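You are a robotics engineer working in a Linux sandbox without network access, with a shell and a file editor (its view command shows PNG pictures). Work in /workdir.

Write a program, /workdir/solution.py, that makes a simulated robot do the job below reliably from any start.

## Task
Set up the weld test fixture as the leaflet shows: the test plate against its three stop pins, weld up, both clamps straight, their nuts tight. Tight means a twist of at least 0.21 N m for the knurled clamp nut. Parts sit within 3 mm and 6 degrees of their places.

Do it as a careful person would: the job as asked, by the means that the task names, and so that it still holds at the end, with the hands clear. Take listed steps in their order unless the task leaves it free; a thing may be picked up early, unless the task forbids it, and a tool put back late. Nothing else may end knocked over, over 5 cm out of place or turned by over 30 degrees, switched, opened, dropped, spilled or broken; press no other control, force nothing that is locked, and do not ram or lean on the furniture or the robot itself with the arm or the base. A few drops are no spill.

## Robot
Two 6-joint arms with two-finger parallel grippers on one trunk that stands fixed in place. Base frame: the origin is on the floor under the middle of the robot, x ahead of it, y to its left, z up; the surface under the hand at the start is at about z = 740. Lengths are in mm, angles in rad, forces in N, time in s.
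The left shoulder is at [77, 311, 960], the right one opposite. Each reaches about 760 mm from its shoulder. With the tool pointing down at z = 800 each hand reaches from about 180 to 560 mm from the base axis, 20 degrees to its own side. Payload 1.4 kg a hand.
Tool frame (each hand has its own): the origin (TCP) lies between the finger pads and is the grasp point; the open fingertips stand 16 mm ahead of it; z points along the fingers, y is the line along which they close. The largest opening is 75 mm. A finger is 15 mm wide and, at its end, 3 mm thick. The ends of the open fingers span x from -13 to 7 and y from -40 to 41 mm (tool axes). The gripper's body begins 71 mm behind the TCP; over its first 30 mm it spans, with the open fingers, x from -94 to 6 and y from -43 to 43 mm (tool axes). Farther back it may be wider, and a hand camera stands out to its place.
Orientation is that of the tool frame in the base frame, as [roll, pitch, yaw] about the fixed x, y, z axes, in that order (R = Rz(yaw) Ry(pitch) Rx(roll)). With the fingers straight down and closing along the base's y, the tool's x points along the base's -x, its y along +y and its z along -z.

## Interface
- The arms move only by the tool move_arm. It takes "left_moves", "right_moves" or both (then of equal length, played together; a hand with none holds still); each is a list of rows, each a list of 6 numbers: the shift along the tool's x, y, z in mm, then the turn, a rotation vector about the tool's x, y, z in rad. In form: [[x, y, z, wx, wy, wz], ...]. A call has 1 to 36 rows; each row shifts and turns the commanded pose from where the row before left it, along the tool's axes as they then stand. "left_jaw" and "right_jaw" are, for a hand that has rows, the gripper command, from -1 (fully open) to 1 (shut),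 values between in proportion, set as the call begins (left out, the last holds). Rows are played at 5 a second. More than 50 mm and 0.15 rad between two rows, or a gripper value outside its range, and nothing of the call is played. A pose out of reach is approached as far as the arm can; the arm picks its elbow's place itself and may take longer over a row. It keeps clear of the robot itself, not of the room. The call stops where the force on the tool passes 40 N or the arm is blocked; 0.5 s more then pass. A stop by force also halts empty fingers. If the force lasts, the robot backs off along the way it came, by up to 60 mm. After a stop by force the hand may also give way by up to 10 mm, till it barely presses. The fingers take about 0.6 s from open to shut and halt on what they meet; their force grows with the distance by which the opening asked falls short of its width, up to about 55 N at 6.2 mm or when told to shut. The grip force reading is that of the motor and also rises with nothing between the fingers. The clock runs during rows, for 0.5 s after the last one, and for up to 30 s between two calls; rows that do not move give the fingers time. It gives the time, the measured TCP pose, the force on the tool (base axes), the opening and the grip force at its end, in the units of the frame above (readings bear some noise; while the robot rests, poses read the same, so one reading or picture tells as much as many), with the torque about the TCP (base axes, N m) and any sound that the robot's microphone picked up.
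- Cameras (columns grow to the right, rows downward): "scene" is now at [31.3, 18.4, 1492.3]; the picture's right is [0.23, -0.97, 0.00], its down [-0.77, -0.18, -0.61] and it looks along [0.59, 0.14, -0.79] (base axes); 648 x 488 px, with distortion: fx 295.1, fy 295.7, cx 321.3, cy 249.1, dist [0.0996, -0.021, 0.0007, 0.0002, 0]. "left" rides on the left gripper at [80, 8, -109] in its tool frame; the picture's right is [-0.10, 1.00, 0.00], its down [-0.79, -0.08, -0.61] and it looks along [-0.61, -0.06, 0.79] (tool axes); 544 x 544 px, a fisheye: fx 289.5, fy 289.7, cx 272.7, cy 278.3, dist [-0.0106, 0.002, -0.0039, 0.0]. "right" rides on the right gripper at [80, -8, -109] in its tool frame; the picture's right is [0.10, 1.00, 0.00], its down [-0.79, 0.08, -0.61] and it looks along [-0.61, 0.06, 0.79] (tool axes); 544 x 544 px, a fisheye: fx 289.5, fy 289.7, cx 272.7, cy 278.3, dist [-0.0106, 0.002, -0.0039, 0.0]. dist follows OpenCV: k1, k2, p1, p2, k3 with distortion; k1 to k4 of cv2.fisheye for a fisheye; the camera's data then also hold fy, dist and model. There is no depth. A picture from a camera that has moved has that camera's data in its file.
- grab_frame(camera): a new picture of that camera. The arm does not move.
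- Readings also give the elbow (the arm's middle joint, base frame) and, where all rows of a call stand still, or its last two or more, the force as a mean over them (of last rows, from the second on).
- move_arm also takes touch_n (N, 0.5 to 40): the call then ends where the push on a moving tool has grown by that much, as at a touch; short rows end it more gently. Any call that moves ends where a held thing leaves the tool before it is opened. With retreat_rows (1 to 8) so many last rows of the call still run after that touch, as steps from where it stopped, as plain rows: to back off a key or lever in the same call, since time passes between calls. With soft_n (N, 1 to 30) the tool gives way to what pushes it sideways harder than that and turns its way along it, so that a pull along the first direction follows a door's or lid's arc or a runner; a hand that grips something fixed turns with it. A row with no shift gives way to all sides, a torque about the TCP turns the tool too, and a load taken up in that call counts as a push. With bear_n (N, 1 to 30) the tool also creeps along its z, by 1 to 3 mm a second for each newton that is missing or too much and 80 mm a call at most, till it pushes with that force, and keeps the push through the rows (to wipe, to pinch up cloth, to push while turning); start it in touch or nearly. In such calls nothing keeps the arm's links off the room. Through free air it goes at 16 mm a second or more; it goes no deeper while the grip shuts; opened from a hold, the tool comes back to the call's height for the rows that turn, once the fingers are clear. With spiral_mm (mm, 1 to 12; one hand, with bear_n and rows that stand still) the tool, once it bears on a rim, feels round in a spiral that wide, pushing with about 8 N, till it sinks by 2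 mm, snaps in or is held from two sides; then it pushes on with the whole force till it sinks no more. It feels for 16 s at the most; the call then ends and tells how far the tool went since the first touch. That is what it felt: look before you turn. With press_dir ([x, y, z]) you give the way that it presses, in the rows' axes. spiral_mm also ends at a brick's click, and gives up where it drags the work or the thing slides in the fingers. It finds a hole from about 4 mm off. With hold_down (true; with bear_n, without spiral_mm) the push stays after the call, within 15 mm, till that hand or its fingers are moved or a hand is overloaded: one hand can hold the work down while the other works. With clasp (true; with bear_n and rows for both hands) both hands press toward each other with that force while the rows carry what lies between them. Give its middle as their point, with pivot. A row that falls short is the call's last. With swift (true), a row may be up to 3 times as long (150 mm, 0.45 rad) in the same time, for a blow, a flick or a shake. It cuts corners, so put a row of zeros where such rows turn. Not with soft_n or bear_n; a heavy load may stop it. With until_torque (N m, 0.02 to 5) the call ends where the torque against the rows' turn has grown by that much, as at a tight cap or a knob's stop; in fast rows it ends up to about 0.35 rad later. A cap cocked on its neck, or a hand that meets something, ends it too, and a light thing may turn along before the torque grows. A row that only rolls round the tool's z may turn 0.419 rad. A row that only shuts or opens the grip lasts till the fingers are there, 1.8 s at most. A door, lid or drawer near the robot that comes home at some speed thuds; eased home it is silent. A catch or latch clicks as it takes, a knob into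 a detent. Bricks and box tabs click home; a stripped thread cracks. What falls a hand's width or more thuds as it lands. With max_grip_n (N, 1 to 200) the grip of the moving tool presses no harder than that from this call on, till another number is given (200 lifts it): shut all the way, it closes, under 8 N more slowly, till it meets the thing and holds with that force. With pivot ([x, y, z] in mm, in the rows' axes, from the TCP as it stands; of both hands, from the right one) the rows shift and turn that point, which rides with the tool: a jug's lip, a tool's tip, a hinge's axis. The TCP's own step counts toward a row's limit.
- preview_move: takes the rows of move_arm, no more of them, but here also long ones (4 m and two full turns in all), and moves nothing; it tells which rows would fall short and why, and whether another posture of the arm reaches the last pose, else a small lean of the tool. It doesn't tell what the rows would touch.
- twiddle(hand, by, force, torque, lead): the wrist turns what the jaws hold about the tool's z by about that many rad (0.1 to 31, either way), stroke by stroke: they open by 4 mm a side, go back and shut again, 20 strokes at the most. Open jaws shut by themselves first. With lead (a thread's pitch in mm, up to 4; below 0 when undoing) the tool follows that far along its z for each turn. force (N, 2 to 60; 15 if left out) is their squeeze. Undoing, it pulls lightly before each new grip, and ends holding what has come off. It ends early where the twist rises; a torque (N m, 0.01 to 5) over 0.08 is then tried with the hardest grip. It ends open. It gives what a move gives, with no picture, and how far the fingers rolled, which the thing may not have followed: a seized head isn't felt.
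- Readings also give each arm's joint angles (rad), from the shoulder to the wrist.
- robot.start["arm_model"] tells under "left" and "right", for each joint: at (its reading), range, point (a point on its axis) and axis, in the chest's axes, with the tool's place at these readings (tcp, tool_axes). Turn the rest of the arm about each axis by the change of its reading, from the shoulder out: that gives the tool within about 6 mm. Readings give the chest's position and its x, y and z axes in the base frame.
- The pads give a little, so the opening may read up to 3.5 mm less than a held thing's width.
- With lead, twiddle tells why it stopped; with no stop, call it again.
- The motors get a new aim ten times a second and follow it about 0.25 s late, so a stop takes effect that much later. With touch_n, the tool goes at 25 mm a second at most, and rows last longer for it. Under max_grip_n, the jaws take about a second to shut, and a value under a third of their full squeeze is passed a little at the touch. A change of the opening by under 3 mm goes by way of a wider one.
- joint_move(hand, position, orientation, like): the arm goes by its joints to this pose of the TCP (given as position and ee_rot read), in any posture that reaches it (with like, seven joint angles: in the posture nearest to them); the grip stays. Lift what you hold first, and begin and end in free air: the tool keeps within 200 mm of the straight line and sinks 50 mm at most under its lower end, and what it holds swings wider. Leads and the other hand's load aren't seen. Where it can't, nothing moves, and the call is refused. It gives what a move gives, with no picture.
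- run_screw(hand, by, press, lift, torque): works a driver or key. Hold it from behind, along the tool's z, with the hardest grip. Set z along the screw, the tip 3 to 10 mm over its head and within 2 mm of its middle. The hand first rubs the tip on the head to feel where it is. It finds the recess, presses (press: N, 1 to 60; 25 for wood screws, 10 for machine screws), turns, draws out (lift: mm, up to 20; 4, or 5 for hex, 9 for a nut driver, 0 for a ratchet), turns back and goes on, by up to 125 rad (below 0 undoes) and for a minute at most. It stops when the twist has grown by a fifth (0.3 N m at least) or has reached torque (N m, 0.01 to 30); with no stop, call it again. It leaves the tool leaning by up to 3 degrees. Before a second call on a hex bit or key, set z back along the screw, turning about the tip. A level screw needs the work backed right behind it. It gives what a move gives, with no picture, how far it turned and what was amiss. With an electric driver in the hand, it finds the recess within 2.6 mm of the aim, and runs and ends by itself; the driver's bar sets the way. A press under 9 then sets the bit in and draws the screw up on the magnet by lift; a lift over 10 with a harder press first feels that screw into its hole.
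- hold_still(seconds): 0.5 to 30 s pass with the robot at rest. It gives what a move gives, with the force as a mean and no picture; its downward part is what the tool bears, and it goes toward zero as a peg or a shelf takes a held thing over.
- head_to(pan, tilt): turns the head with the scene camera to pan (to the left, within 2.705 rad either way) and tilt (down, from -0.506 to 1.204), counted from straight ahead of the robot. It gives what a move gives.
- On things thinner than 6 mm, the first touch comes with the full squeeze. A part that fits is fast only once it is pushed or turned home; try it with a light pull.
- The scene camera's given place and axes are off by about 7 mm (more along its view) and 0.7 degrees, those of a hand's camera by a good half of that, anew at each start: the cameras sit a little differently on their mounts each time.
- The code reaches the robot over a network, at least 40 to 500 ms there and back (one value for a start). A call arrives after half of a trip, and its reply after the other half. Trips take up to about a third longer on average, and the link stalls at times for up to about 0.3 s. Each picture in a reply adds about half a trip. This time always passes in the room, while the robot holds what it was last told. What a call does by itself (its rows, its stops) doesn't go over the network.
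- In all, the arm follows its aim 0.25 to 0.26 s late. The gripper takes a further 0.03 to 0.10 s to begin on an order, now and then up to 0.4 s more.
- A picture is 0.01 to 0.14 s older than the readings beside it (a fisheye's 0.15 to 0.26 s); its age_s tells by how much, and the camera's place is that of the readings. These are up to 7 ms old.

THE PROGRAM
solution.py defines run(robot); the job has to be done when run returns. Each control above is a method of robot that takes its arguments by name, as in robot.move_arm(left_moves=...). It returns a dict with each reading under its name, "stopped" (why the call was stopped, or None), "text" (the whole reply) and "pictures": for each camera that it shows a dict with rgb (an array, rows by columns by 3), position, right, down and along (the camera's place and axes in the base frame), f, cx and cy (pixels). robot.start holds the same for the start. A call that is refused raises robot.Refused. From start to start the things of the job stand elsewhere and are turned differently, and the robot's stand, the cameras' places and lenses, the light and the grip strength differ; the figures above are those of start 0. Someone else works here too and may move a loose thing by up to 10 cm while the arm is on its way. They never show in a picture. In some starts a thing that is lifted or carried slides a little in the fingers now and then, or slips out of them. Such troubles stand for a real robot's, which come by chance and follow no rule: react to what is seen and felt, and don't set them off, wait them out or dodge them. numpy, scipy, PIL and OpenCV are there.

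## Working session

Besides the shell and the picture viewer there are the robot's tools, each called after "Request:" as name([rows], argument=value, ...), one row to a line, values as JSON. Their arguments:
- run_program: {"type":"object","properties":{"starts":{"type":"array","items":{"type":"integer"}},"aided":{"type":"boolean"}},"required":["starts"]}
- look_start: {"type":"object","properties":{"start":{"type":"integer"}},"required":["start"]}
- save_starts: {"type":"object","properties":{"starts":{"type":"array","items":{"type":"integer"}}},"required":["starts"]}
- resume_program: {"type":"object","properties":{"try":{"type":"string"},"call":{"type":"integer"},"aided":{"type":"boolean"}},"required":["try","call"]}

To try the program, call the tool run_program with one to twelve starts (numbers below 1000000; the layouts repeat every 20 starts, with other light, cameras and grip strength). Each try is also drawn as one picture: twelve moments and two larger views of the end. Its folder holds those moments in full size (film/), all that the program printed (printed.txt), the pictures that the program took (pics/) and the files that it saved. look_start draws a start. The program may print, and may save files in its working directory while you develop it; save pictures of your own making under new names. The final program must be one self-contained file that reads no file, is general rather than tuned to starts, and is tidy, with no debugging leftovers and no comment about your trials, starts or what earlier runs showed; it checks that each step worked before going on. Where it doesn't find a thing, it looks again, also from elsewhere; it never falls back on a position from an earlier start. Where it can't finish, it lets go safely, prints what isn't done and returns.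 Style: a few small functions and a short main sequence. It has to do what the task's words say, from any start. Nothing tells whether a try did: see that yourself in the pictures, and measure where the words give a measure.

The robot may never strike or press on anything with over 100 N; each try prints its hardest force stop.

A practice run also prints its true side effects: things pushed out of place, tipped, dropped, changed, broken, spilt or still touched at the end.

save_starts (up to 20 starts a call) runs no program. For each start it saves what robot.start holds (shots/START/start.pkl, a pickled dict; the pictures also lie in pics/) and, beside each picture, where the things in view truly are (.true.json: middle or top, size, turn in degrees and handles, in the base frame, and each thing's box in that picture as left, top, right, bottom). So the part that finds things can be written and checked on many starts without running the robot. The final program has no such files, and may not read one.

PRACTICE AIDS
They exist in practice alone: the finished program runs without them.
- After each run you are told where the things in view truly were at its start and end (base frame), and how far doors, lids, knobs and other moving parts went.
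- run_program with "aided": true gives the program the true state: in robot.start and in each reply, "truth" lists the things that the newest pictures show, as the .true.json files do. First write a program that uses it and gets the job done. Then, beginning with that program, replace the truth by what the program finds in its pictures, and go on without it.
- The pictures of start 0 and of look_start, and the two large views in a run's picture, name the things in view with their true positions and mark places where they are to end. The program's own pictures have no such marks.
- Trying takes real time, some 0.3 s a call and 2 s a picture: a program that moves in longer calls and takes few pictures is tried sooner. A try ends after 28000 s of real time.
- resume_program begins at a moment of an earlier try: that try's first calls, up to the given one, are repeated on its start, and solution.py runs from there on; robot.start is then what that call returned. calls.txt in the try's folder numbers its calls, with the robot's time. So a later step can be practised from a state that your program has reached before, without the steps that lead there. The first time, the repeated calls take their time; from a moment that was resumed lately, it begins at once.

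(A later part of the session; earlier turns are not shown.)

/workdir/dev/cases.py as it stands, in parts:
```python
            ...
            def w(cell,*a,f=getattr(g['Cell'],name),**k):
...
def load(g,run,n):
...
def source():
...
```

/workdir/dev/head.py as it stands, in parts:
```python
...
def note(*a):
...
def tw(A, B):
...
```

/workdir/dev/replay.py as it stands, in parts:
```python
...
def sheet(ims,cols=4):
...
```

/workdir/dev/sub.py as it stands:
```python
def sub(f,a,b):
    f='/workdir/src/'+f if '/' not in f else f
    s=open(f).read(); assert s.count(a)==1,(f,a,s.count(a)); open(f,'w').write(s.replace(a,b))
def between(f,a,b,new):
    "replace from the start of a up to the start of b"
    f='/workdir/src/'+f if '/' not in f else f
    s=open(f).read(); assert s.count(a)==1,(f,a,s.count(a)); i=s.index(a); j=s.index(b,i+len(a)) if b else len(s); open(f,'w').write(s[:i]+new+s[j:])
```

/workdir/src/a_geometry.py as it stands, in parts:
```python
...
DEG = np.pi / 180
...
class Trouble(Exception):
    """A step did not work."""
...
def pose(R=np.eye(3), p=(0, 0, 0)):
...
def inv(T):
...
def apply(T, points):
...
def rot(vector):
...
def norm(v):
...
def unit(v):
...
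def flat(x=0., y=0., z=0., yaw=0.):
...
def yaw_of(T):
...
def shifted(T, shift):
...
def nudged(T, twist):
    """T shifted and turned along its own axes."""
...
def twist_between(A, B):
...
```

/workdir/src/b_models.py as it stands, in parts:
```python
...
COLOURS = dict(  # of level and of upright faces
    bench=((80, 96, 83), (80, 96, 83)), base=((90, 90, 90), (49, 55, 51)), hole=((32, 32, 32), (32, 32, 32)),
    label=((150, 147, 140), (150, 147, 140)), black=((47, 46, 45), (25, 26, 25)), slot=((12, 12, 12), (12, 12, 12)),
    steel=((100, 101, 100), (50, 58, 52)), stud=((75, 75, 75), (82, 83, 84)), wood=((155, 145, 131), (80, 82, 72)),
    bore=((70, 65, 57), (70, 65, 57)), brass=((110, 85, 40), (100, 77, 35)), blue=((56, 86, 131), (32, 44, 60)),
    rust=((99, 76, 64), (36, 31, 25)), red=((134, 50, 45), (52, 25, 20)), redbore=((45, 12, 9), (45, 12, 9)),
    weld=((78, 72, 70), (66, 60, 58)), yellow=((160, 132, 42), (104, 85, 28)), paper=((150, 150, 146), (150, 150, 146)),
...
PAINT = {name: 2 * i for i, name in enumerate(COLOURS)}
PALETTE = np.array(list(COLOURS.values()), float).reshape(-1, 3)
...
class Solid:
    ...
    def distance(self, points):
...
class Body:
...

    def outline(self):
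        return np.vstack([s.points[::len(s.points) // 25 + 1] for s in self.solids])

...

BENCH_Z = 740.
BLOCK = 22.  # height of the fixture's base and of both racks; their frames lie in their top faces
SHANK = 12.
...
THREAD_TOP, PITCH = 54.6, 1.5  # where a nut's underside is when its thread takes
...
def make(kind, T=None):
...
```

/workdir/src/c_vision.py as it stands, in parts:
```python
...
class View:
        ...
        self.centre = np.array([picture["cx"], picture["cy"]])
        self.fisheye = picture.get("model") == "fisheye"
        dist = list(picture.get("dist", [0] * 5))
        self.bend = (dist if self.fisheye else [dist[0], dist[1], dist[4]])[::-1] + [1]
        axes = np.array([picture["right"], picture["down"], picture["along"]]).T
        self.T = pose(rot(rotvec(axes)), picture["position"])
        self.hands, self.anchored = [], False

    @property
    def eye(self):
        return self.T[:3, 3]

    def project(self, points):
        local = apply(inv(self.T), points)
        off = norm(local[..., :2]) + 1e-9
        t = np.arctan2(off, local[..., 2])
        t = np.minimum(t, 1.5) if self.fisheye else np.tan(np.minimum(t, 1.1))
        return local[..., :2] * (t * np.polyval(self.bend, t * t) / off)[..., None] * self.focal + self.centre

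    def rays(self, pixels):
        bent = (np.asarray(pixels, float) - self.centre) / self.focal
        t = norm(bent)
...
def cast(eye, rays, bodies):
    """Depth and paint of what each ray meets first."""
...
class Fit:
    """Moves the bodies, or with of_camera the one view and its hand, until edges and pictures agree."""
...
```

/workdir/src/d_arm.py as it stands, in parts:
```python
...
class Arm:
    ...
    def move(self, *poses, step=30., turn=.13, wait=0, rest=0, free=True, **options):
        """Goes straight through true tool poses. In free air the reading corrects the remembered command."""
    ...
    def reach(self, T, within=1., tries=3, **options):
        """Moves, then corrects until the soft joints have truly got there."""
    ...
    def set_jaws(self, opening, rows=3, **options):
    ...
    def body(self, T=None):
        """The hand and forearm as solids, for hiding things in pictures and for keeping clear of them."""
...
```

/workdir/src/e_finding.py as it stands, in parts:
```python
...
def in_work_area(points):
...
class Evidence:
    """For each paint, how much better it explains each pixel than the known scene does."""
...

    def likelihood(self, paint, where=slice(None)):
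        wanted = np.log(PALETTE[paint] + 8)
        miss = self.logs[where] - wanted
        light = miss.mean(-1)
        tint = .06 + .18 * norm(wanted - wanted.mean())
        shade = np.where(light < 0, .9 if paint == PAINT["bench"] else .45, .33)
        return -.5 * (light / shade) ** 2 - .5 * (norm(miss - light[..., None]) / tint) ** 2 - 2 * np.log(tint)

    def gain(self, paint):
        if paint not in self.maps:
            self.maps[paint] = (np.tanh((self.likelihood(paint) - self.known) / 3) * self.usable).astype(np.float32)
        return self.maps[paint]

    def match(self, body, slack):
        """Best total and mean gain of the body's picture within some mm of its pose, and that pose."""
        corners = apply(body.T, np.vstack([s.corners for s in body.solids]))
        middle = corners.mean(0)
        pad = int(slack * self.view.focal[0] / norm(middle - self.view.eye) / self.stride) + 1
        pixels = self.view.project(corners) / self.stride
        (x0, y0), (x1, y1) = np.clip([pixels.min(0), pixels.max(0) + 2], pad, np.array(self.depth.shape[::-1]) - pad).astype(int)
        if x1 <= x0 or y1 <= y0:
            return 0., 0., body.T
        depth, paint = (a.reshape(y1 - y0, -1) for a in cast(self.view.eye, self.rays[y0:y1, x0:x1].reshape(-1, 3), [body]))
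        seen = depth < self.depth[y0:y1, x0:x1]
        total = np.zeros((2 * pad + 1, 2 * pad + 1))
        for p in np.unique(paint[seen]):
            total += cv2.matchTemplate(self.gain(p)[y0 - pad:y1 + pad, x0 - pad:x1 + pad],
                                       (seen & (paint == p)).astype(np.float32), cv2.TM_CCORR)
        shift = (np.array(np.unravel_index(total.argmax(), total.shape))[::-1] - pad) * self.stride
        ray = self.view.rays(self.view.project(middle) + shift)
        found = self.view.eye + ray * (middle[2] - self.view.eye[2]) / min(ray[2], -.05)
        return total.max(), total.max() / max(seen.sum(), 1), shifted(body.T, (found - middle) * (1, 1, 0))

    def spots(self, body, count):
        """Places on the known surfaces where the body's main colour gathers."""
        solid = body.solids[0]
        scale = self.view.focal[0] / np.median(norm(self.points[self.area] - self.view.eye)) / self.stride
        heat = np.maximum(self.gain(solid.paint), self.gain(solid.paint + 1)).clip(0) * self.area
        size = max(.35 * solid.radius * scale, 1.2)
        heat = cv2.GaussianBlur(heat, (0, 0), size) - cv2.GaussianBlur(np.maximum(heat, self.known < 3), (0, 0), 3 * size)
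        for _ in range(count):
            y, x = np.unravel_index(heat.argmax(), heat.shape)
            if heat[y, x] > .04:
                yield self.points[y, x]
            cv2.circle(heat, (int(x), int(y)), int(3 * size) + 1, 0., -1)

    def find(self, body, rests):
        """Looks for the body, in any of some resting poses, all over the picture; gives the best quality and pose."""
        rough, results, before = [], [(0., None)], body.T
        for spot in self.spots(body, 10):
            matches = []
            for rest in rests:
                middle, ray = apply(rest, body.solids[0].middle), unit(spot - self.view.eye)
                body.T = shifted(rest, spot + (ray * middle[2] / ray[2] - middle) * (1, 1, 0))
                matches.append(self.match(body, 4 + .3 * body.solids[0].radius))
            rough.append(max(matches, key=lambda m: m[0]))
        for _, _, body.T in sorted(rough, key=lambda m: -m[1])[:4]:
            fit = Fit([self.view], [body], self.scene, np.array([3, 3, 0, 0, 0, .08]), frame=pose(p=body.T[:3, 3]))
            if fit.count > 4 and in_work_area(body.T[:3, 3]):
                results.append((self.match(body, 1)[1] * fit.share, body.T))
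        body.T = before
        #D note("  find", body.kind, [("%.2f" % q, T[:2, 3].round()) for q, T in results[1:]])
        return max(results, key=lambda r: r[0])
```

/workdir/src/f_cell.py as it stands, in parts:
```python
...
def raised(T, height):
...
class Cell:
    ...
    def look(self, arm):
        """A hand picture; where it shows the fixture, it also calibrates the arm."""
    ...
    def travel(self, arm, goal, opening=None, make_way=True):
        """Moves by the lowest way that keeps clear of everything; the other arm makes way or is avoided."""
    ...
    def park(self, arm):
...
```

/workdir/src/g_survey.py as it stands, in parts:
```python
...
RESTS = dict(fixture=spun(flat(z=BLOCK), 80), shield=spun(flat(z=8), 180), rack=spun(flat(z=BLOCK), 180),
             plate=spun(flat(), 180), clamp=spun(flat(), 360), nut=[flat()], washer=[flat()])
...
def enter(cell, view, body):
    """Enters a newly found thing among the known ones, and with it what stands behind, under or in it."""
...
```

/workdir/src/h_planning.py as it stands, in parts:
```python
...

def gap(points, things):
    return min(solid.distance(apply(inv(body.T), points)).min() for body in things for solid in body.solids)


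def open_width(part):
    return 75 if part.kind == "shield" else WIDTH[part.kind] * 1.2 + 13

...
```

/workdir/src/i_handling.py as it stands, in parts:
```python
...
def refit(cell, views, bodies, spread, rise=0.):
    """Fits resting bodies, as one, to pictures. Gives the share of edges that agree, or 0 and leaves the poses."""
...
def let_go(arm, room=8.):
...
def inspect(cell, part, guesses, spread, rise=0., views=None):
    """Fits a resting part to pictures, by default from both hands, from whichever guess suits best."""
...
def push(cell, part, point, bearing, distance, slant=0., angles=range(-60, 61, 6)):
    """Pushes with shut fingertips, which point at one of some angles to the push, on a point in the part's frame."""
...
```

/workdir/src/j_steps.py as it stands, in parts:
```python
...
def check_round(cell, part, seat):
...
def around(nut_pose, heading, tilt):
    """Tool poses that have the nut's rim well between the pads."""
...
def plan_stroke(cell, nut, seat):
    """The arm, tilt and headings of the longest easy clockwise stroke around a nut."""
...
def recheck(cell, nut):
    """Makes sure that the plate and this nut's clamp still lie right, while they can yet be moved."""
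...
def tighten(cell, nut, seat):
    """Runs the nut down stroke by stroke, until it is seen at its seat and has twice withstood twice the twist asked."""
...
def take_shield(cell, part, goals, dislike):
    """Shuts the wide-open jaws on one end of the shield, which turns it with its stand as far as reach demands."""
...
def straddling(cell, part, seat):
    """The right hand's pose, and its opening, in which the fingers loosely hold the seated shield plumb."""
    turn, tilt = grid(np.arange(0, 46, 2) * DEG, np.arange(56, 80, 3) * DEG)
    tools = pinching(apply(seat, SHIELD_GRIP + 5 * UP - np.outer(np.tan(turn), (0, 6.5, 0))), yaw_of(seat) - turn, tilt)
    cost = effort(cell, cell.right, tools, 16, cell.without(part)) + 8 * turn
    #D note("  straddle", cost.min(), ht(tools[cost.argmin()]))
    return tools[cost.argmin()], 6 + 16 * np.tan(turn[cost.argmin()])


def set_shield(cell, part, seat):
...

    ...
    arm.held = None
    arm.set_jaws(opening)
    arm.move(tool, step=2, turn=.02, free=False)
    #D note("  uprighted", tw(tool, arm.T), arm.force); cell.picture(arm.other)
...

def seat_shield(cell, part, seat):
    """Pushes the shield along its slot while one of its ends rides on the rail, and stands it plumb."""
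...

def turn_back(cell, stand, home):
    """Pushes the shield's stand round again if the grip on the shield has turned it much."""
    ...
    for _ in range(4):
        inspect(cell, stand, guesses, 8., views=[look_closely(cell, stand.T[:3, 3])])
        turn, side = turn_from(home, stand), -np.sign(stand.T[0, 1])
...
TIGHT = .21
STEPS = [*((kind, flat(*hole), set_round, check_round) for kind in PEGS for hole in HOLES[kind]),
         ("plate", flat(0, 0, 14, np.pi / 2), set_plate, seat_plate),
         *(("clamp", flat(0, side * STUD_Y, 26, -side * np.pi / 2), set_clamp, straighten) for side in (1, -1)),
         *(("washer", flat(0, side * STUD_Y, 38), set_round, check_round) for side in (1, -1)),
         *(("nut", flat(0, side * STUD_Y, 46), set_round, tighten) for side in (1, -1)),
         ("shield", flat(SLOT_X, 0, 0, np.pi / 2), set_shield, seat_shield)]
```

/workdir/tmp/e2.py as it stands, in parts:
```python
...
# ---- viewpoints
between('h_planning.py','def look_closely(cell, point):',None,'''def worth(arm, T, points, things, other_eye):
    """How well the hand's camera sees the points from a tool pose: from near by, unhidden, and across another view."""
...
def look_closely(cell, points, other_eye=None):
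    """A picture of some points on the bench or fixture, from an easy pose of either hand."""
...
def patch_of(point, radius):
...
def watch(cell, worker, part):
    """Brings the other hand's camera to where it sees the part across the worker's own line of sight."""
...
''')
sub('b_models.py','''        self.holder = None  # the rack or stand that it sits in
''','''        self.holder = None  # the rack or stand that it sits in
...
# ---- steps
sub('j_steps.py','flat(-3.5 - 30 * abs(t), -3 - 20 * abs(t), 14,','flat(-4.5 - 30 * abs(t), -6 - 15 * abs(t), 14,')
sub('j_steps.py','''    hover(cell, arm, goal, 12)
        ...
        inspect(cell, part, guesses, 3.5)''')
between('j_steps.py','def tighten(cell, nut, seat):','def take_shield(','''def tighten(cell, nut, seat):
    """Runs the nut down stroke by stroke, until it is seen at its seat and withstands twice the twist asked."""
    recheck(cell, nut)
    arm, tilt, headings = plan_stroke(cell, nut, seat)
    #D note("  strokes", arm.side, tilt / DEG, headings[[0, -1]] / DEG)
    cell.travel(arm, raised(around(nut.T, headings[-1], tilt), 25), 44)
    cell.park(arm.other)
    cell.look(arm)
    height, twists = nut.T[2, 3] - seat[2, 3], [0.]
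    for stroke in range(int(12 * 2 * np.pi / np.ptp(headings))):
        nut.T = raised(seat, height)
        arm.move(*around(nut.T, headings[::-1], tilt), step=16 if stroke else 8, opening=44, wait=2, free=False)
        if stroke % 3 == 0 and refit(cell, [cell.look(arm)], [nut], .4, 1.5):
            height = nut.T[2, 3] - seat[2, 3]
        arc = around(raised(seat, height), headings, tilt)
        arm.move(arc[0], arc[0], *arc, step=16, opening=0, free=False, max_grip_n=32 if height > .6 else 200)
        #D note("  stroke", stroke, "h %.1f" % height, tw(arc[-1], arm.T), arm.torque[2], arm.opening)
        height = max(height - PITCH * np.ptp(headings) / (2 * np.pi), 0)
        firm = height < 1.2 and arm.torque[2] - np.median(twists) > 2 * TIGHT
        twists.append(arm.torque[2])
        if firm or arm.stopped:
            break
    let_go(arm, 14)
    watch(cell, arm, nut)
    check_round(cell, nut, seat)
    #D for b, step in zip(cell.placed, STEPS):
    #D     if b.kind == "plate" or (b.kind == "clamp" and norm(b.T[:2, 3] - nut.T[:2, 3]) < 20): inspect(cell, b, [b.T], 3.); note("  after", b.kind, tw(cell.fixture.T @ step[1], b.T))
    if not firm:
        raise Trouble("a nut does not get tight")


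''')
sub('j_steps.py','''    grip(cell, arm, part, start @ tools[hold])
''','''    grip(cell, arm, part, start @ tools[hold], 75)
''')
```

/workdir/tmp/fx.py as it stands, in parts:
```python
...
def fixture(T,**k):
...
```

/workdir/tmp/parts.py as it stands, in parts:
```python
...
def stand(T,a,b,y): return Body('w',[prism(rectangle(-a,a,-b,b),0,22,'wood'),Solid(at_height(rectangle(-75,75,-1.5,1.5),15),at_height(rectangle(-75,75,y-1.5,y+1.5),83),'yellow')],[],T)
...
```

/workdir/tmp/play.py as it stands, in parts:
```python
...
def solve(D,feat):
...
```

```bash
cd /workdir && python3 tmp/e2.py && cat > tmp/e3.py <<'EOF'
import sys; sys.path.insert(0,'dev')
from sub import *
between('j_steps.py','def tighten(cell, nut, seat):','def take_shield(','''def tighten(cell, nut, seat):
    """Runs the nut down stroke by stroke, then twists it hard until it has withstood more than the twist asked."""
    recheck(cell, nut)
    arm, tilt, headings = plan_stroke(cell, nut, seat)
    #D note("  strokes", arm.side, tilt / DEG, headings[[0, -1]] / DEG)
    height, swept, twists, firm = nut.T[2, 3] - seat[2, 3], headings, [.1] * 9, 0
    for stroke in range(int(14 * 2 * np.pi / np.ptp(headings))):
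        nut.T, anew = raised(seat, height), stroke == 0 or arm.stopped
        if anew:
            cell.travel(arm, raised(around(nut.T, swept[-1], tilt), 25), 44)
            cell.park(arm.other)
            cell.look(arm)
        arm.move(*around(nut.T, swept[::-1], tilt), step=8 if anew else 16, opening=44, wait=2, free=False)
        if stroke % 3 == 0 and refit(cell, [cell.look(arm)], [nut], .4, 1.5):
            height = max(nut.T[2, 3] - seat[2, 3], 0)
        swept, squeeze = (headings, 32) if height > .6 else (headings[:11], 200)
        arc = around(raised(seat, height), swept, tilt)
        arm.move(arc[0], arc[0], *arc, step=16, opening=0, free=False, max_grip_n=squeeze)
        #D note("  stroke", stroke, "h %.1f" % height, tw(arc[-1], arm.T), arm.torque[2], arm.opening)
        height = max(height - PITCH * np.ptp(swept) / (2 * np.pi), 0)
        twists.append(arm.torque[2])
        twist = twists[-1] - np.median(twists)  # less the joints' friction
        firm += (height < 1.2) * (3 if twist > 2 * TIGHT else twist > TIGHT or bool(arm.stopped))
        if firm >= 3:
            break
    let_go(arm, 14)
    watch(cell, arm, nut)
    check_round(cell, nut, seat)
    #D for b, step in zip(cell.placed, STEPS):
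    #D     if b.kind == "plate" or (b.kind == "clamp" and norm(b.T[:2, 3] - nut.T[:2, 3]) < 20): inspect(cell, b, [b.T], 3.); note("  after", b.kind, tw(cell.fixture.T @ step[1], b.T))
    if firm < 3:
        raise Trouble("a nut does not get tight")


''')
sub('j_steps.py','return tools[cost.argmin()], 6 + 16 * np.tan(turn[cost.argmin()])','return tools[cost.argmin()], 4.5 + 16 * np.tan(turn[cost.argmin()])')
sub('j_steps.py','''    arm.set_jaws(opening)
    arm.move(tool, step=2, turn=.02, free=False)''','''    arm.set_jaws(opening + 1.5)
    arm.move(tool, step=2, turn=.02, free=False)''')
between('j_steps.py','def seat_shield(cell, part, seat):','def turn_back(','''def lean_of(cell, part, seat, guesses):
    inspect(cell, part, [T @ pose(rot((lean, 0, 0))) for T in guesses for lean in (-.04, .04)], 2., 2.)
    #D note("  ends", apply(inv(seat) @ part.T, [(-75, 0, 0), (75, 0, 0)]).ravel(), tw(seat, part.T))
    return twist_between(seat, part.T)[3]


def stand_plumb(cell, part, seat):
    """Takes the shield loosely between the fingers and moves them until it is seen to stand straight."""
    arm, (tool, opening) = cell.right, straddling(cell, part, seat)
    cell.travel(arm, raised(tool, 25), opening + 20)
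    cell.look(arm)
    arm.reach(tool, step=5)
    arm.set_jaws(opening)
    for _ in range(5):
        lean = lean_of(cell, part, seat, [seat])
        if abs(lean) < DEG:
            break
        tool = shifted(tool, seat[:3, 1] * np.clip(50 * lean, -2.5, 2.5))
        arm.move(tool, step=1, free=False)
    let_go(arm, 18)


def seat_shield(cell, part, seat):
    """Pushes the shield along its slot while one of its ends rides on the rail, and stands it plumb."""
    riding = [nudged(seat, np.array([4 * end, 0, 6.3, 0, -.085 * end, 0])) for end in (1, -1)]
    for attempt in range(7):
        lean = lean_of(cell, part, seat, [seat, *riding])
        ends = apply(inv(seat) @ part.T, [(-75, 0, 0), (75, 0, 0)])
        end = np.sign(ends[1, 2] - ends[0, 2])
        if ends[:, 2].max() > 2.5:
            push(cell, part, (75 * end, -5, 23 - ends[:, 2].max()), yaw_of(seat) + np.pi * (end > 0), abs(ends[:, 0].mean()) + 4,
                 angles=end * np.arange(57, 76, 6))
        elif abs(lean) > 2.5 * DEG and attempt < 5:
            stand_plumb(cell, part, seat)
        else:
            return
    raise Trouble("the shield does not sit in its slot")


''')
sub('j_steps.py','views=[look_closely(cell, stand.T[:3, 3])]','views=[look_closely(cell, patch_of(stand.T[:3, 3], 80))]')
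EOF
python3 tmp/e3.py
cat > tmp/col.py <<'EOF'
import sys; sys.path.insert(0,'dev')
from cases import *
g=source(); globals().update({k:v for k,v in g.items() if k[0]!='_'})
np.set_printoptions(precision=2,suppress=True,linewidth=200)
acc={}
for run in ('010_start4','010_start5','010_start7','010_start19','010_start1'):
    C=pickle.load(open(f'tmp/cases/{run}.pkl','rb')); ns=[n for n in C if n>62]
    for n in ns[::max(len(ns)//14,1)]+[n for n in ns if 'scene' in C[n]['path']][:2]:
        cell,v=load(g,run,n); e=Evidence(v,cell.things)
        paint=cast(v.eye,e.rays.reshape(-1,3),e.scene)[1].reshape(e.depth.shape)
        for p in np.unique(paint):
            m=(cv2.erode((paint==p).astype(np.uint8),np.ones((3,3)))>0)&e.area
            if m.sum()>2: x=e.logs[m]; acc.setdefault((v.fisheye,p),[]).append(x[np.random.randint(len(x),size=200)])
names=list(COLOURS)
for (f,p),x in sorted(acc.items()):
    x=np.vstack(x); w=np.log(PALETTE[p]+8); miss=x-w; l=miss.mean(1); c=x-x.mean(1,keepdims=True); wc=w-w.mean()
    print('hand ' if f else 'scene',names[p//2],p%2,len(x)//200,'light',np.percentile(l,[3,16,50,84,97]),'model',wc,'seen',np.median(c,0),'tint50/90',np.percentile(norm(c-wc),[50,90]))
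EOF
python3 tmp/col.py
```

```text
scene bench 0 19 light [-0.54 -0.23 -0.01  0.12  0.2 ] model [-0.07  0.1  -0.03] seen [-0.07  0.1  -0.03] tint50/90 [0.02 0.04]
scene base 0 19 light [-0.08  0.09  0.19  0.27  0.34] model [0. 0. 0.] seen [ 0.01 -0.01 -0.  ] tint50/90 [0.01 0.03]
scene base 1 19 light [-0.15 -0.04  0.05  0.48  0.53] model [-0.04  0.06 -0.01] seen [-0.05  0.05  0.  ] tint50/90 [0.04 0.06]
scene hole 0 4 light [0.2  0.21 0.28 0.36 0.6 ] model [0. 0. 0.] seen [-0.01  0.03 -0.02] tint50/90 [0.04 0.07]
scene label 0 19 light [-0.37 -0.17  0.06  0.21  0.29] model [ 0.03  0.01 -0.04] seen [ 0.04 -0.   -0.03] tint50/90 [0.02 0.03]
scene black 0 19 light [-0.2  -0.1   0.02  0.1   0.22] model [ 0.02  0.   -0.02] seen [ 0.02 -0.01 -0.01] tint50/90 [0.03 0.05]
scene black 1 14 light [-0.29 -0.09  0.18  0.45  0.53] model [-0.01  0.02 -0.01] seen [ 0.02 -0.01 -0.01] tint50/90 [0.06 0.12]
scene slot 0 2 light [0.13 0.25 0.33 0.41 0.47] model [0. 0. 0.] seen [ 0.05 -0.03 -0.02] tint50/90 [0.07 0.11]
scene stud 1 16 light [-0.02  0.24  0.61  0.99  1.1 ] model [-0.01  0.    0.01] seen [-0.01 -0.01  0.02] tint50/90 [0.03 0.03]
scene wood 0 19 light [-0.37 -0.07  0.18  0.22  0.32] model [ 0.07  0.01 -0.09] seen [ 0.07  0.01 -0.08] tint50/90 [0.02 0.07]
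scene wood 1 19 light [-0.34 -0.15  0.01  0.53  0.67] model [ 0.02  0.05 -0.07] seen [ 0.04  0.04 -0.08] tint50/90 [0.03 0.06]
scene brass 0 5 light [-0.32 -0.24 -0.08 -0.    0.03] model [ 0.38  0.14 -0.52] seen [ 0.41  0.15 -0.54] tint50/90 [0.09 0.21]
scene brass 1 17 light [-0.87 -0.52 -0.21  0.2   0.36] model [ 0.39  0.15 -0.53] seen [ 0.32  0.12 -0.43] tint50/90 [0.14 0.3 ]
scene blue 0 13 light [-0.37 -0.29  0.01  0.07  0.12] model [-0.39 -0.    0.39] seen [-0.36 -0.02  0.38] tint50/90 [0.05 0.12]
scene blue 1 19 light [-0.51 -0.27 -0.05  0.36  0.48] model [-0.26 -0.    0.27] seen [-0.31 -0.02  0.33] tint50/90 [0.13 0.23]
scene rust 0 19 light [-0.29 -0.04  0.03  0.1   0.15] model [ 0.21 -0.03 -0.18] seen [ 0.21 -0.03 -0.19] tint50/90 [0.04 0.15]
scene rust 1 5 light [0.34 0.39 0.48 0.6  0.63] model [ 0.14  0.02 -0.15] seen [ 0.15  0.01 -0.16] tint50/90 [0.04 0.07]
scene red 0 19 light [-0.07 -0.01  0.1   0.24  0.33] model [ 0.63 -0.27 -0.36] seen [ 0.61 -0.26 -0.35] tint50/90 [0.09 0.2 ]
scene red 1 1 light [0.47 0.47 0.53 0.54 0.54] model [ 0.45 -0.14 -0.31] seen [ 0.68 -0.25 -0.43] tint50/90 [0.28 0.3 ]
scene redbore 0 5 light [0.09 0.18 0.28 0.41 0.48] model [ 0.7  -0.27 -0.43] seen [ 1.   -0.34 -0.66] tint50/90 [0.37 0.47]
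scene yellow 1 17 light [-0.27 -0.18 -0.03  0.33  0.45] model [ 0.44  0.25 -0.69] seen [ 0.47  0.29 -0.75] tint50/90 [0.1  0.22]
scene paper 1 19 light [-0.92 -0.47 -0.02  0.33  0.46] model [ 0.01  0.01 -0.02] seen [ 0.03  0.   -0.03] tint50/90 [0.03 0.12]
hand  bench 0 67 light [-0.57 -0.22 -0.01  0.13  0.28] model [-0.07  0.1  -0.03] seen [-0.07  0.1  -0.03] tint50/90 [0.01 0.03]
hand  base 0 63 light [-0.54 -0.21  0.05  0.24  0.42] model [0. 0. 0.] seen [ 0.01 -0.01 -0.  ] tint50/90 [0.02 0.03]
hand  base 1 57 light [-0.54 -0.19  0.07  0.5   0.73] model [-0.04  0.06 -0.01] seen [-0.05  0.05 -0.  ] tint50/90 [0.04 0.06]
hand  hole 0 22 light [-0.97 -0.63  0.21  0.67  1.08] model [0. 0. 0.] seen [-0.04  0.02  0.02] tint50/90 [0.05 0.11]
hand  label 0 49 light [-0.81 -0.38 -0.06  0.22  0.41] model [ 0.03  0.01 -0.04] seen [ 0.05 -0.   -0.05] tint50/90 [0.03 0.04]
hand  black 0 55 light [-0.7  -0.33 -0.11  0.12  0.42] model [ 0.02  0.   -0.02] seen [ 0.03 -0.01 -0.02] tint50/90 [0.03 0.07]
hand  black 1 67 light [-0.76 -0.37 -0.07  0.25  0.64] model [-0.01  0.02 -0.01] seen [ 0.01 -0.   -0.  ] tint50/90 [0.05 0.1 ]
hand  slot 0 12 light [-0.85 -0.47  0.15  0.48  1.04] model [0. 0. 0.] seen [ 0.   -0.01  0.  ] tint50/90 [0.03 0.07]
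hand  steel 0 8 light [-1.06 -0.67 -0.21  0.09  0.34] model [-0.    0.01 -0.  ] seen [ 0.02 -0.   -0.02] tint50/90 [0.03 0.06]
hand  steel 1 25 light [-0.43 -0.17  0.05  0.47  0.73] model [-0.05  0.07 -0.02] seen [-0.02  0.03 -0.02] tint50/90 [0.07 0.35]
hand  stud 0 8 light [-0.23 -0.16  0.02  0.23  1.06] model [0. 0. 0.] seen [-0.01  0.    0.01] tint50/90 [0.02 0.04]
hand  stud 1 53 light [-0.89 -0.43  0.05  0.48  0.86] model [-0.01  0.    0.01] seen [-0.   -0.01  0.01] tint50/90 [0.02 0.05]
hand  wood 0 51 light [-0.43 -0.13  0.1   0.25  0.38] model [ 0.07  0.01 -0.09] seen [ 0.08  0.01 -0.09] tint50/90 [0.02 0.09]
hand  wood 1 58 light [-0.61 -0.42  0.04  0.36  0.58] model [ 0.02  0.05 -0.07] seen [ 0.04  0.04 -0.09] tint50/90 [0.05 0.08]
hand  bore 0 9 light [-0.95 -0.71 -0.33  0.23  0.37] model [ 0.08  0.02 -0.1 ] seen [ 0.08  0.03 -0.1 ] tint50/90 [0.04 0.15]
hand  brass 0 29 light [-0.61 -0.46 -0.17  0.01  0.37] model [ 0.38  0.14 -0.52] seen [ 0.44  0.16 -0.61] tint50/90 [0.12 0.24]
hand  brass 1 46 light [-1.36 -0.85 -0.42  0.03  0.37] model [ 0.39  0.15 -0.53] seen [ 0.43  0.18 -0.61] tint50/90 [0.11 0.27]
hand  blue 0 19 light [-1.04 -0.52 -0.13  0.09  0.27] model [-0.39 -0.    0.39] seen [-0.43 -0.01  0.43] tint50/90 [0.08 0.22]
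hand  blue 1 44 light [-0.75 -0.43 -0.1   0.17  0.43] model [-0.26 -0.    0.27] seen [-0.37 -0.01  0.36] tint50/90 [0.16 0.27]
hand  rust 0 41 light [-0.55 -0.23  0.01  0.21  0.42] model [ 0.21 -0.03 -0.18] seen [ 0.22 -0.03 -0.19] tint50/90 [0.04 0.08]
hand  rust 1 37 light [-0.61 -0.31  0.11  0.44  0.96] model [ 0.14  0.02 -0.15] seen [ 0.17 -0.01 -0.16] tint50/90 [0.06 0.15]
hand  red 0 45 light [-0.99 -0.42 -0.03  0.2   0.33] model [ 0.63 -0.27 -0.36] seen [ 0.69 -0.29 -0.4 ] tint50/90 [0.1  0.19]
hand  red 1 46 light [-0.6  -0.33  0.04  0.44  0.68] model [ 0.45 -0.14 -0.31] seen [ 0.62 -0.23 -0.38] tint50/90 [0.22 0.34]
hand  redbore 0 14 light [-0.95 -0.72 -0.26  0.27  0.61] model [ 0.7  -0.27 -0.43] seen [ 0.79 -0.34 -0.46] tint50/90 [0.2  0.41]
hand  weld 0 5 light [-0.49 -0.44 -0.31 -0.1   0.07] model [ 0.06 -0.02 -0.04] seen [ 0.08 -0.02 -0.06] tint50/90 [0.03 0.08]
hand  weld 1 13 light [-0.4  -0.25  0.02  0.31  0.45] model [ 0.07 -0.02 -0.05] seen [ 0.08 -0.03 -0.06] tint50/90 [0.03 0.15]
hand  yellow 0 2 light [-0.4  -0.37 -0.27  0.08  0.2 ] model [ 0.46  0.28 -0.75] seen [ 0.01  0.08 -0.06] tint50/90 [0.85 0.9 ]
hand  yellow 1 40 light [-0.42 -0.14  0.1   0.34  0.54] model [ 0.44  0.25 -0.69] seen [ 0.5  0.3 -0.8] tint50/90 [0.16 0.3 ]
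hand  paper 1 63 light [-0.94 -0.52  0.01  0.28  0.48] model [ 0.01  0.01 -0.02] seen [ 0.03 -0.   -0.03] tint50/90 [0.03 0.15]
```

```bash
cd /workdir && cat > tmp/e4.py <<'EOF'
import sys; sys.path.insert(0,'dev')
from sub import *
sub('b_models.py','blue=((56, 86, 131), (32, 44, 60))','blue=((56, 86, 131), (29, 44, 64))')
sub('b_models.py','red=((134, 50, 45), (52, 25, 20))','red=((134, 50, 45), (60, 23, 19))')
sub('b_models.py','brass=((110, 85, 40), (100, 77, 35))','brass=((110, 85, 38), (80, 61, 26))')
between('e_finding.py','    def likelihood(self, paint','    def spots(self, body','''    def likelihood(self, paint, where=slice(None)):
        wanted = np.log(PALETTE[paint] + 8)
        miss = self.logs[where] - wanted
        light = miss.mean(-1)
        tint = .028 + .8 / np.exp(wanted.mean()) + .14 * norm(wanted - wanted.mean()) * (paint != PAINT["bench"])
        shade = np.where(light < 0, .7 if paint == PAINT["bench"] else .45, .42 if paint % 2 else .33)
        return -.5 * (light / shade) ** 2 - 4 * np.log1p((norm(miss - light[..., None]) / tint) ** 2 / 8) - 2 * np.log(tint)

    def gain(self, paint):
        if paint not in self.maps:
            self.maps[paint] = (np.tanh((self.likelihood(paint) - self.known) / 3) * self.usable).astype(np.float32)
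        return self.maps[paint]

    def match(self, body, slack):
        """Best total and mean gain of the body's picture within some mm of its pose, and that pose."""
        middle, pixels = body.middle, self.view.project(apply(body.T, np.vstack([s.corners for s in body.solids])))
        pad = int(slack * self.view.focal[0] / max(norm(middle - self.view.eye), 100) / self.stride) + 1
        (x0, y0), (x1, y1) = np.clip(np.array([pixels.min(0), pixels.max(0) + 3]) / self.stride, 0, self.depth.shape[::-1]).astype(int)
        if x1 <= x0 or y1 <= y0:
            return 0., 0., body.T
        depth, paint = (a.reshape(y1 - y0, -1) for a in cast(self.view.eye, self.rays[y0:y1, x0:x1].reshape(-1, 3), [body]))
        seen = (depth < self.depth[y0:y1, x0:x1] + slack) & self.usable[y0:y1, x0:x1]
        total = -1e-4 * norm(np.mgrid[-pad:pad + 1, -pad:pad + 1].T)
        for p in np.unique(paint[seen]):
            total += cv2.matchTemplate(np.pad(self.gain(p), pad)[y0:y1 + 2 * pad, x0:x1 + 2 * pad],
                                       (seen & (paint == p)).astype(np.float32), cv2.TM_CCORR)
        shift = (np.array(np.unravel_index(total.argmax(), total.shape))[::-1] - pad) * self.stride
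        ray = self.view.rays(self.view.project(middle) + shift)
        found = self.view.eye + ray * (middle[2] - self.view.eye[2]) / min(ray[2], -.05)
        return total.max(), total.max() / max(seen.sum(), 1), shifted(body.T, (found - middle) * (1, 1, 0))

''')
sub('b_models.py','''    def outline(self):
''','''    @property
    def middle(self):
        return apply(self.T, self.solids[0].middle)

    def outline(self):
''')
between('e_finding.py','    def find(self, body, rests):',None,'''    def find(self, body, rests):
        """Looks for the body, in any of some resting poses, all over the picture; gives the best quality and pose."""
        rough, results, before = [], [(0., None)], body.T
        for spot in self.spots(body, 10):
            matches, ray = [], unit(spot - self.view.eye)
            for rest in rests:
                middle = apply(rest, body.solids[0].middle)
                body.T = shifted(rest, spot + (ray * middle[2] / ray[2] - middle) * (1, 1, 0))
                matches.append(self.match(body, 4 + .5 * body.solids[0].radius))
            body.T = max(matches, key=lambda m: m[0])[2]
            rough.append(self.match(body, 4))
        for _, _, body.T in sorted(rough, key=lambda m: -m[1])[:4]:
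            fit = Fit([self.view], [body], self.scene, np.array([3, 3, 0, 0, 0, .08]), frame=pose(p=body.T[:3, 3]))
            if fit.count > 4 and in_work_area(body.T[:3, 3]):
                results.append((self.match(body, 1)[1] * fit.share, body.T))
        body.T = before
        #D note("  find", body.kind, [("%.2f" % q, T[:2, 3].round()) for q, T in results[1:]])
        return max(results, key=lambda r: r[0])


def meeting_point(eyes, points):
    """Where the lines of sight from some eyes through some points come nearest to each other."""
    across = [np.eye(3) - .998 * np.outer(ray, ray) for ray in unit(np.subtract(points, eyes))]
    return np.linalg.solve(sum(across), sum(a @ p for a, p in zip(across, points)))


def pin_down(views, scene, body, rests):
    """Finds how a body lies or leans near its present place, from two views; gives the quality of the match."""
    evidence, random, middle = [Evidence(view, scene) for view in views], np.random.default_rng(0), body.solids[0].middle

    def tried(R, point, slack):
        body.T = pose(R, point - R @ middle)
        totals, _, poses = zip(*(e.match(body, slack) for e in evidence))
        point = meeting_point([view.eye for view in views], [apply(T, middle) for T in poses])
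        outline = (body.solids[0].points[::3] - middle) @ R.T + point
        sunk = max(BENCH_Z - outline[:, 2].min(), -gap(outline, scene), 2) - 2
        return sum(totals) / (1 + (sunk / (5 + slack)) ** 2), R, point

    found = [tried(rest[:3, :3], start, 10 + .4 * body.solids[0].radius) for start in [body.middle] for rest in rests]
    for turn, slack in ((.4, 9), (.25, 5), (.15, 3), (.08, 2), (.04, 1)):
        best = sorted(found, key=lambda f: -f[0])[:3 + slack]
        found = [tried(rot(random.normal(size=3) * turn * (k > 0)) @ R, point, slack) for _, R, point in best for k in range(10)]
    tried(*max(found, key=lambda f: f[0])[1:], 1)
    fit = Fit(views, [body], scene, np.repeat([1.5, 2 / body.solids[0].radius], 3), frame=pose(p=body.middle))
    #D note("  pin down", body.kind, "%.2f/%d" % (fit.share, fit.count), ["%.2f" % e.match(body, 1)[1] for e in evidence], body.middle, body.T[:3, 2] * 100)
    return (fit.count > 12) * fit.share * np.mean([e.match(body, 1)[1] for e in evidence])


''')
sub('h_planning.py','''def gap(points, things):
    return min(solid.distance(apply(inv(body.T), points)).min() for body in things for solid in body.solids)


''','')
sub('b_models.py','''BENCH_Z = 740.
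''','''def gap(points, things):
    return min(solid.distance(apply(inv(body.T), points)).min() for body in things for solid in body.solids)


BENCH_Z = 740.
''')
EOF
python3 tmp/e4.py
cat > tmp/tsurvey.py <<'EOF'
import sys,time; sys.path.insert(0,'dev')
from cases import *
g=source(); globals().update({k:v for k,v in g.items() if k[0]!='_'})
for run in sys.argv[1:]:
    C=pickle.load(open(f'tmp/cases/{run}.pkl','rb')); ns=[n for n in C if 'scene' in C[n]['path']]
    true=C[min(n for n in C if n>70)]['things']
    cell,v=load(g,run,ns[1]); cell.things=cell.things[:1]; s=''; t0=time.time()
    for kind in 'fixture shield rack plate clamp clamp nut nut washer washer clamp nut washer button'.split():
        b=make(kind); q,b.T=Evidence(v,cell.things).find(b,RESTS.get(kind,[flat()]))
        if b.T is None: s+=f' {kind[:1]}-'; continue
        e=min(norm(b.T[:2,3]-T[:2,3]) for k,T in true if k==kind)
        s+=f' {kind[:1]}{q*100:.0f}/{e:.0f}'
        if e<12: enter(cell,v,b)
        if kind=='rack': s+=' '+''.join(p.kind[1] for p in cell.things[-8:])
    print(run,s,'%.0fs'%(time.time()-t0))
EOF
(python3 tmp/tsurvey.py 010_start4 010_start3 010_start7 > tmp/o1.txt 2>&1 & python3 tmp/tsurvey.py 010_start5 010_start1 010_start15 010_start19 > tmp/o2.txt 2>&1; wait); cat tmp/o1.txt tmp/o2.txt
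```

```text
010_start4  f64/0 s42/2 r36/3 uuuiiioo p68/0 c57/0 c51/0 n54/0 n44/0 w46/0 w33/0 c- n4/311 w5/261 b- 29s
010_start3  f63/0 s41/5 r34/2 ooiiiuuu p71/3 c63/0 c59/0 n47/0 n38/0 w32/0 w24/0 c- n5/343 w9/205 b- 23s
010_start7  f68/0 s40/1 r40/2 uuuiiioo p88/1 c65/0 c62/0 n35/0 n29/0 w32/0 w21/1 c- n- w8/545 b- 26s
010_start5  f61/0 s40/2 r36/5 ooiiiuuu p76/0 c65/0 c59/0 n41/0 n32/1 w31/0 w20/1 c- n5/272 w12/427 b- 29s
010_start1  f61/0 s34/3 r39/2 ooiiiuuu p65/1 c53/0 c47/0 n- n- w42/0 w41/96 c- n- w41/96 b62/554 25s
010_start15  f62/0 s40/3 r44/2 uuuiiioo p66/0 c60/0 c52/0 n51/0 n48/0 w46/0 w28/1 c- n- w- b- 26s
010_start19  f66/0 s39/1 r38/1 ooiiiuuu p72/0 c63/0 c63/0 n43/0 n- w- w- c- n- w- b42/540 10s
```

```bash
cd /workdir && rm -f tmp/a.png && cat > tmp/t1.py <<'EOF'
import sys,time; sys.path.insert(0,'dev')
from cases import *
g=source(); globals().update({k:v for k,v in g.items() if k[0]!='_'})
ims=[]
for run in ('010_start1','010_start19'):
    C=pickle.load(open(f'tmp/cases/{run}.pkl','rb')); ns=[n for n in C if 'scene' in C[n]['path']]
    cell,v=load(g,run,ns[1]); e=Evidence(v,cell.things); b=make('nut')
    print([s.round() for s in e.spots(b,10)])
    G=np.maximum(e.gain(PAINT['black']),e.gain(PAINT['black']+1))
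    ims+= [v.rgb.astype(np.uint8), np.dstack([G.clip(0)*255,G.clip(0)*255*e.area,(e.known<3)*200]).astype(np.uint8)]
sheet(ims,2)
EOF
python3 tmp/t1.py
```

```text
[array([ 494., -293.,  740.]), array([ 398., -274.,  740.]), array([ 644., -561.,  740.]), array([ 787., -587.,  740.]), array([ 702., -580.,  740.]), array([ 806., -572.,  740.]), array([ 247., -557.,  740.]), array([ 809., -179.,  896.]), array([ 248., -591.,  740.]), array([ 713., -564.,  740.])]
[array([ 487., -274.,  740.]), array([ 410., -265.,  740.]), array([ 344., -594.,  740.]), array([ 473., -593.,  740.]), array([ 282., -595.,  740.]), array([ 303., -595.,  740.]), array([ 257., -594.,  740.]), array([ 681., -594.,  740.]), array([ 327., -594.,  740.]), array([ 783., -594.,  740.])]
```

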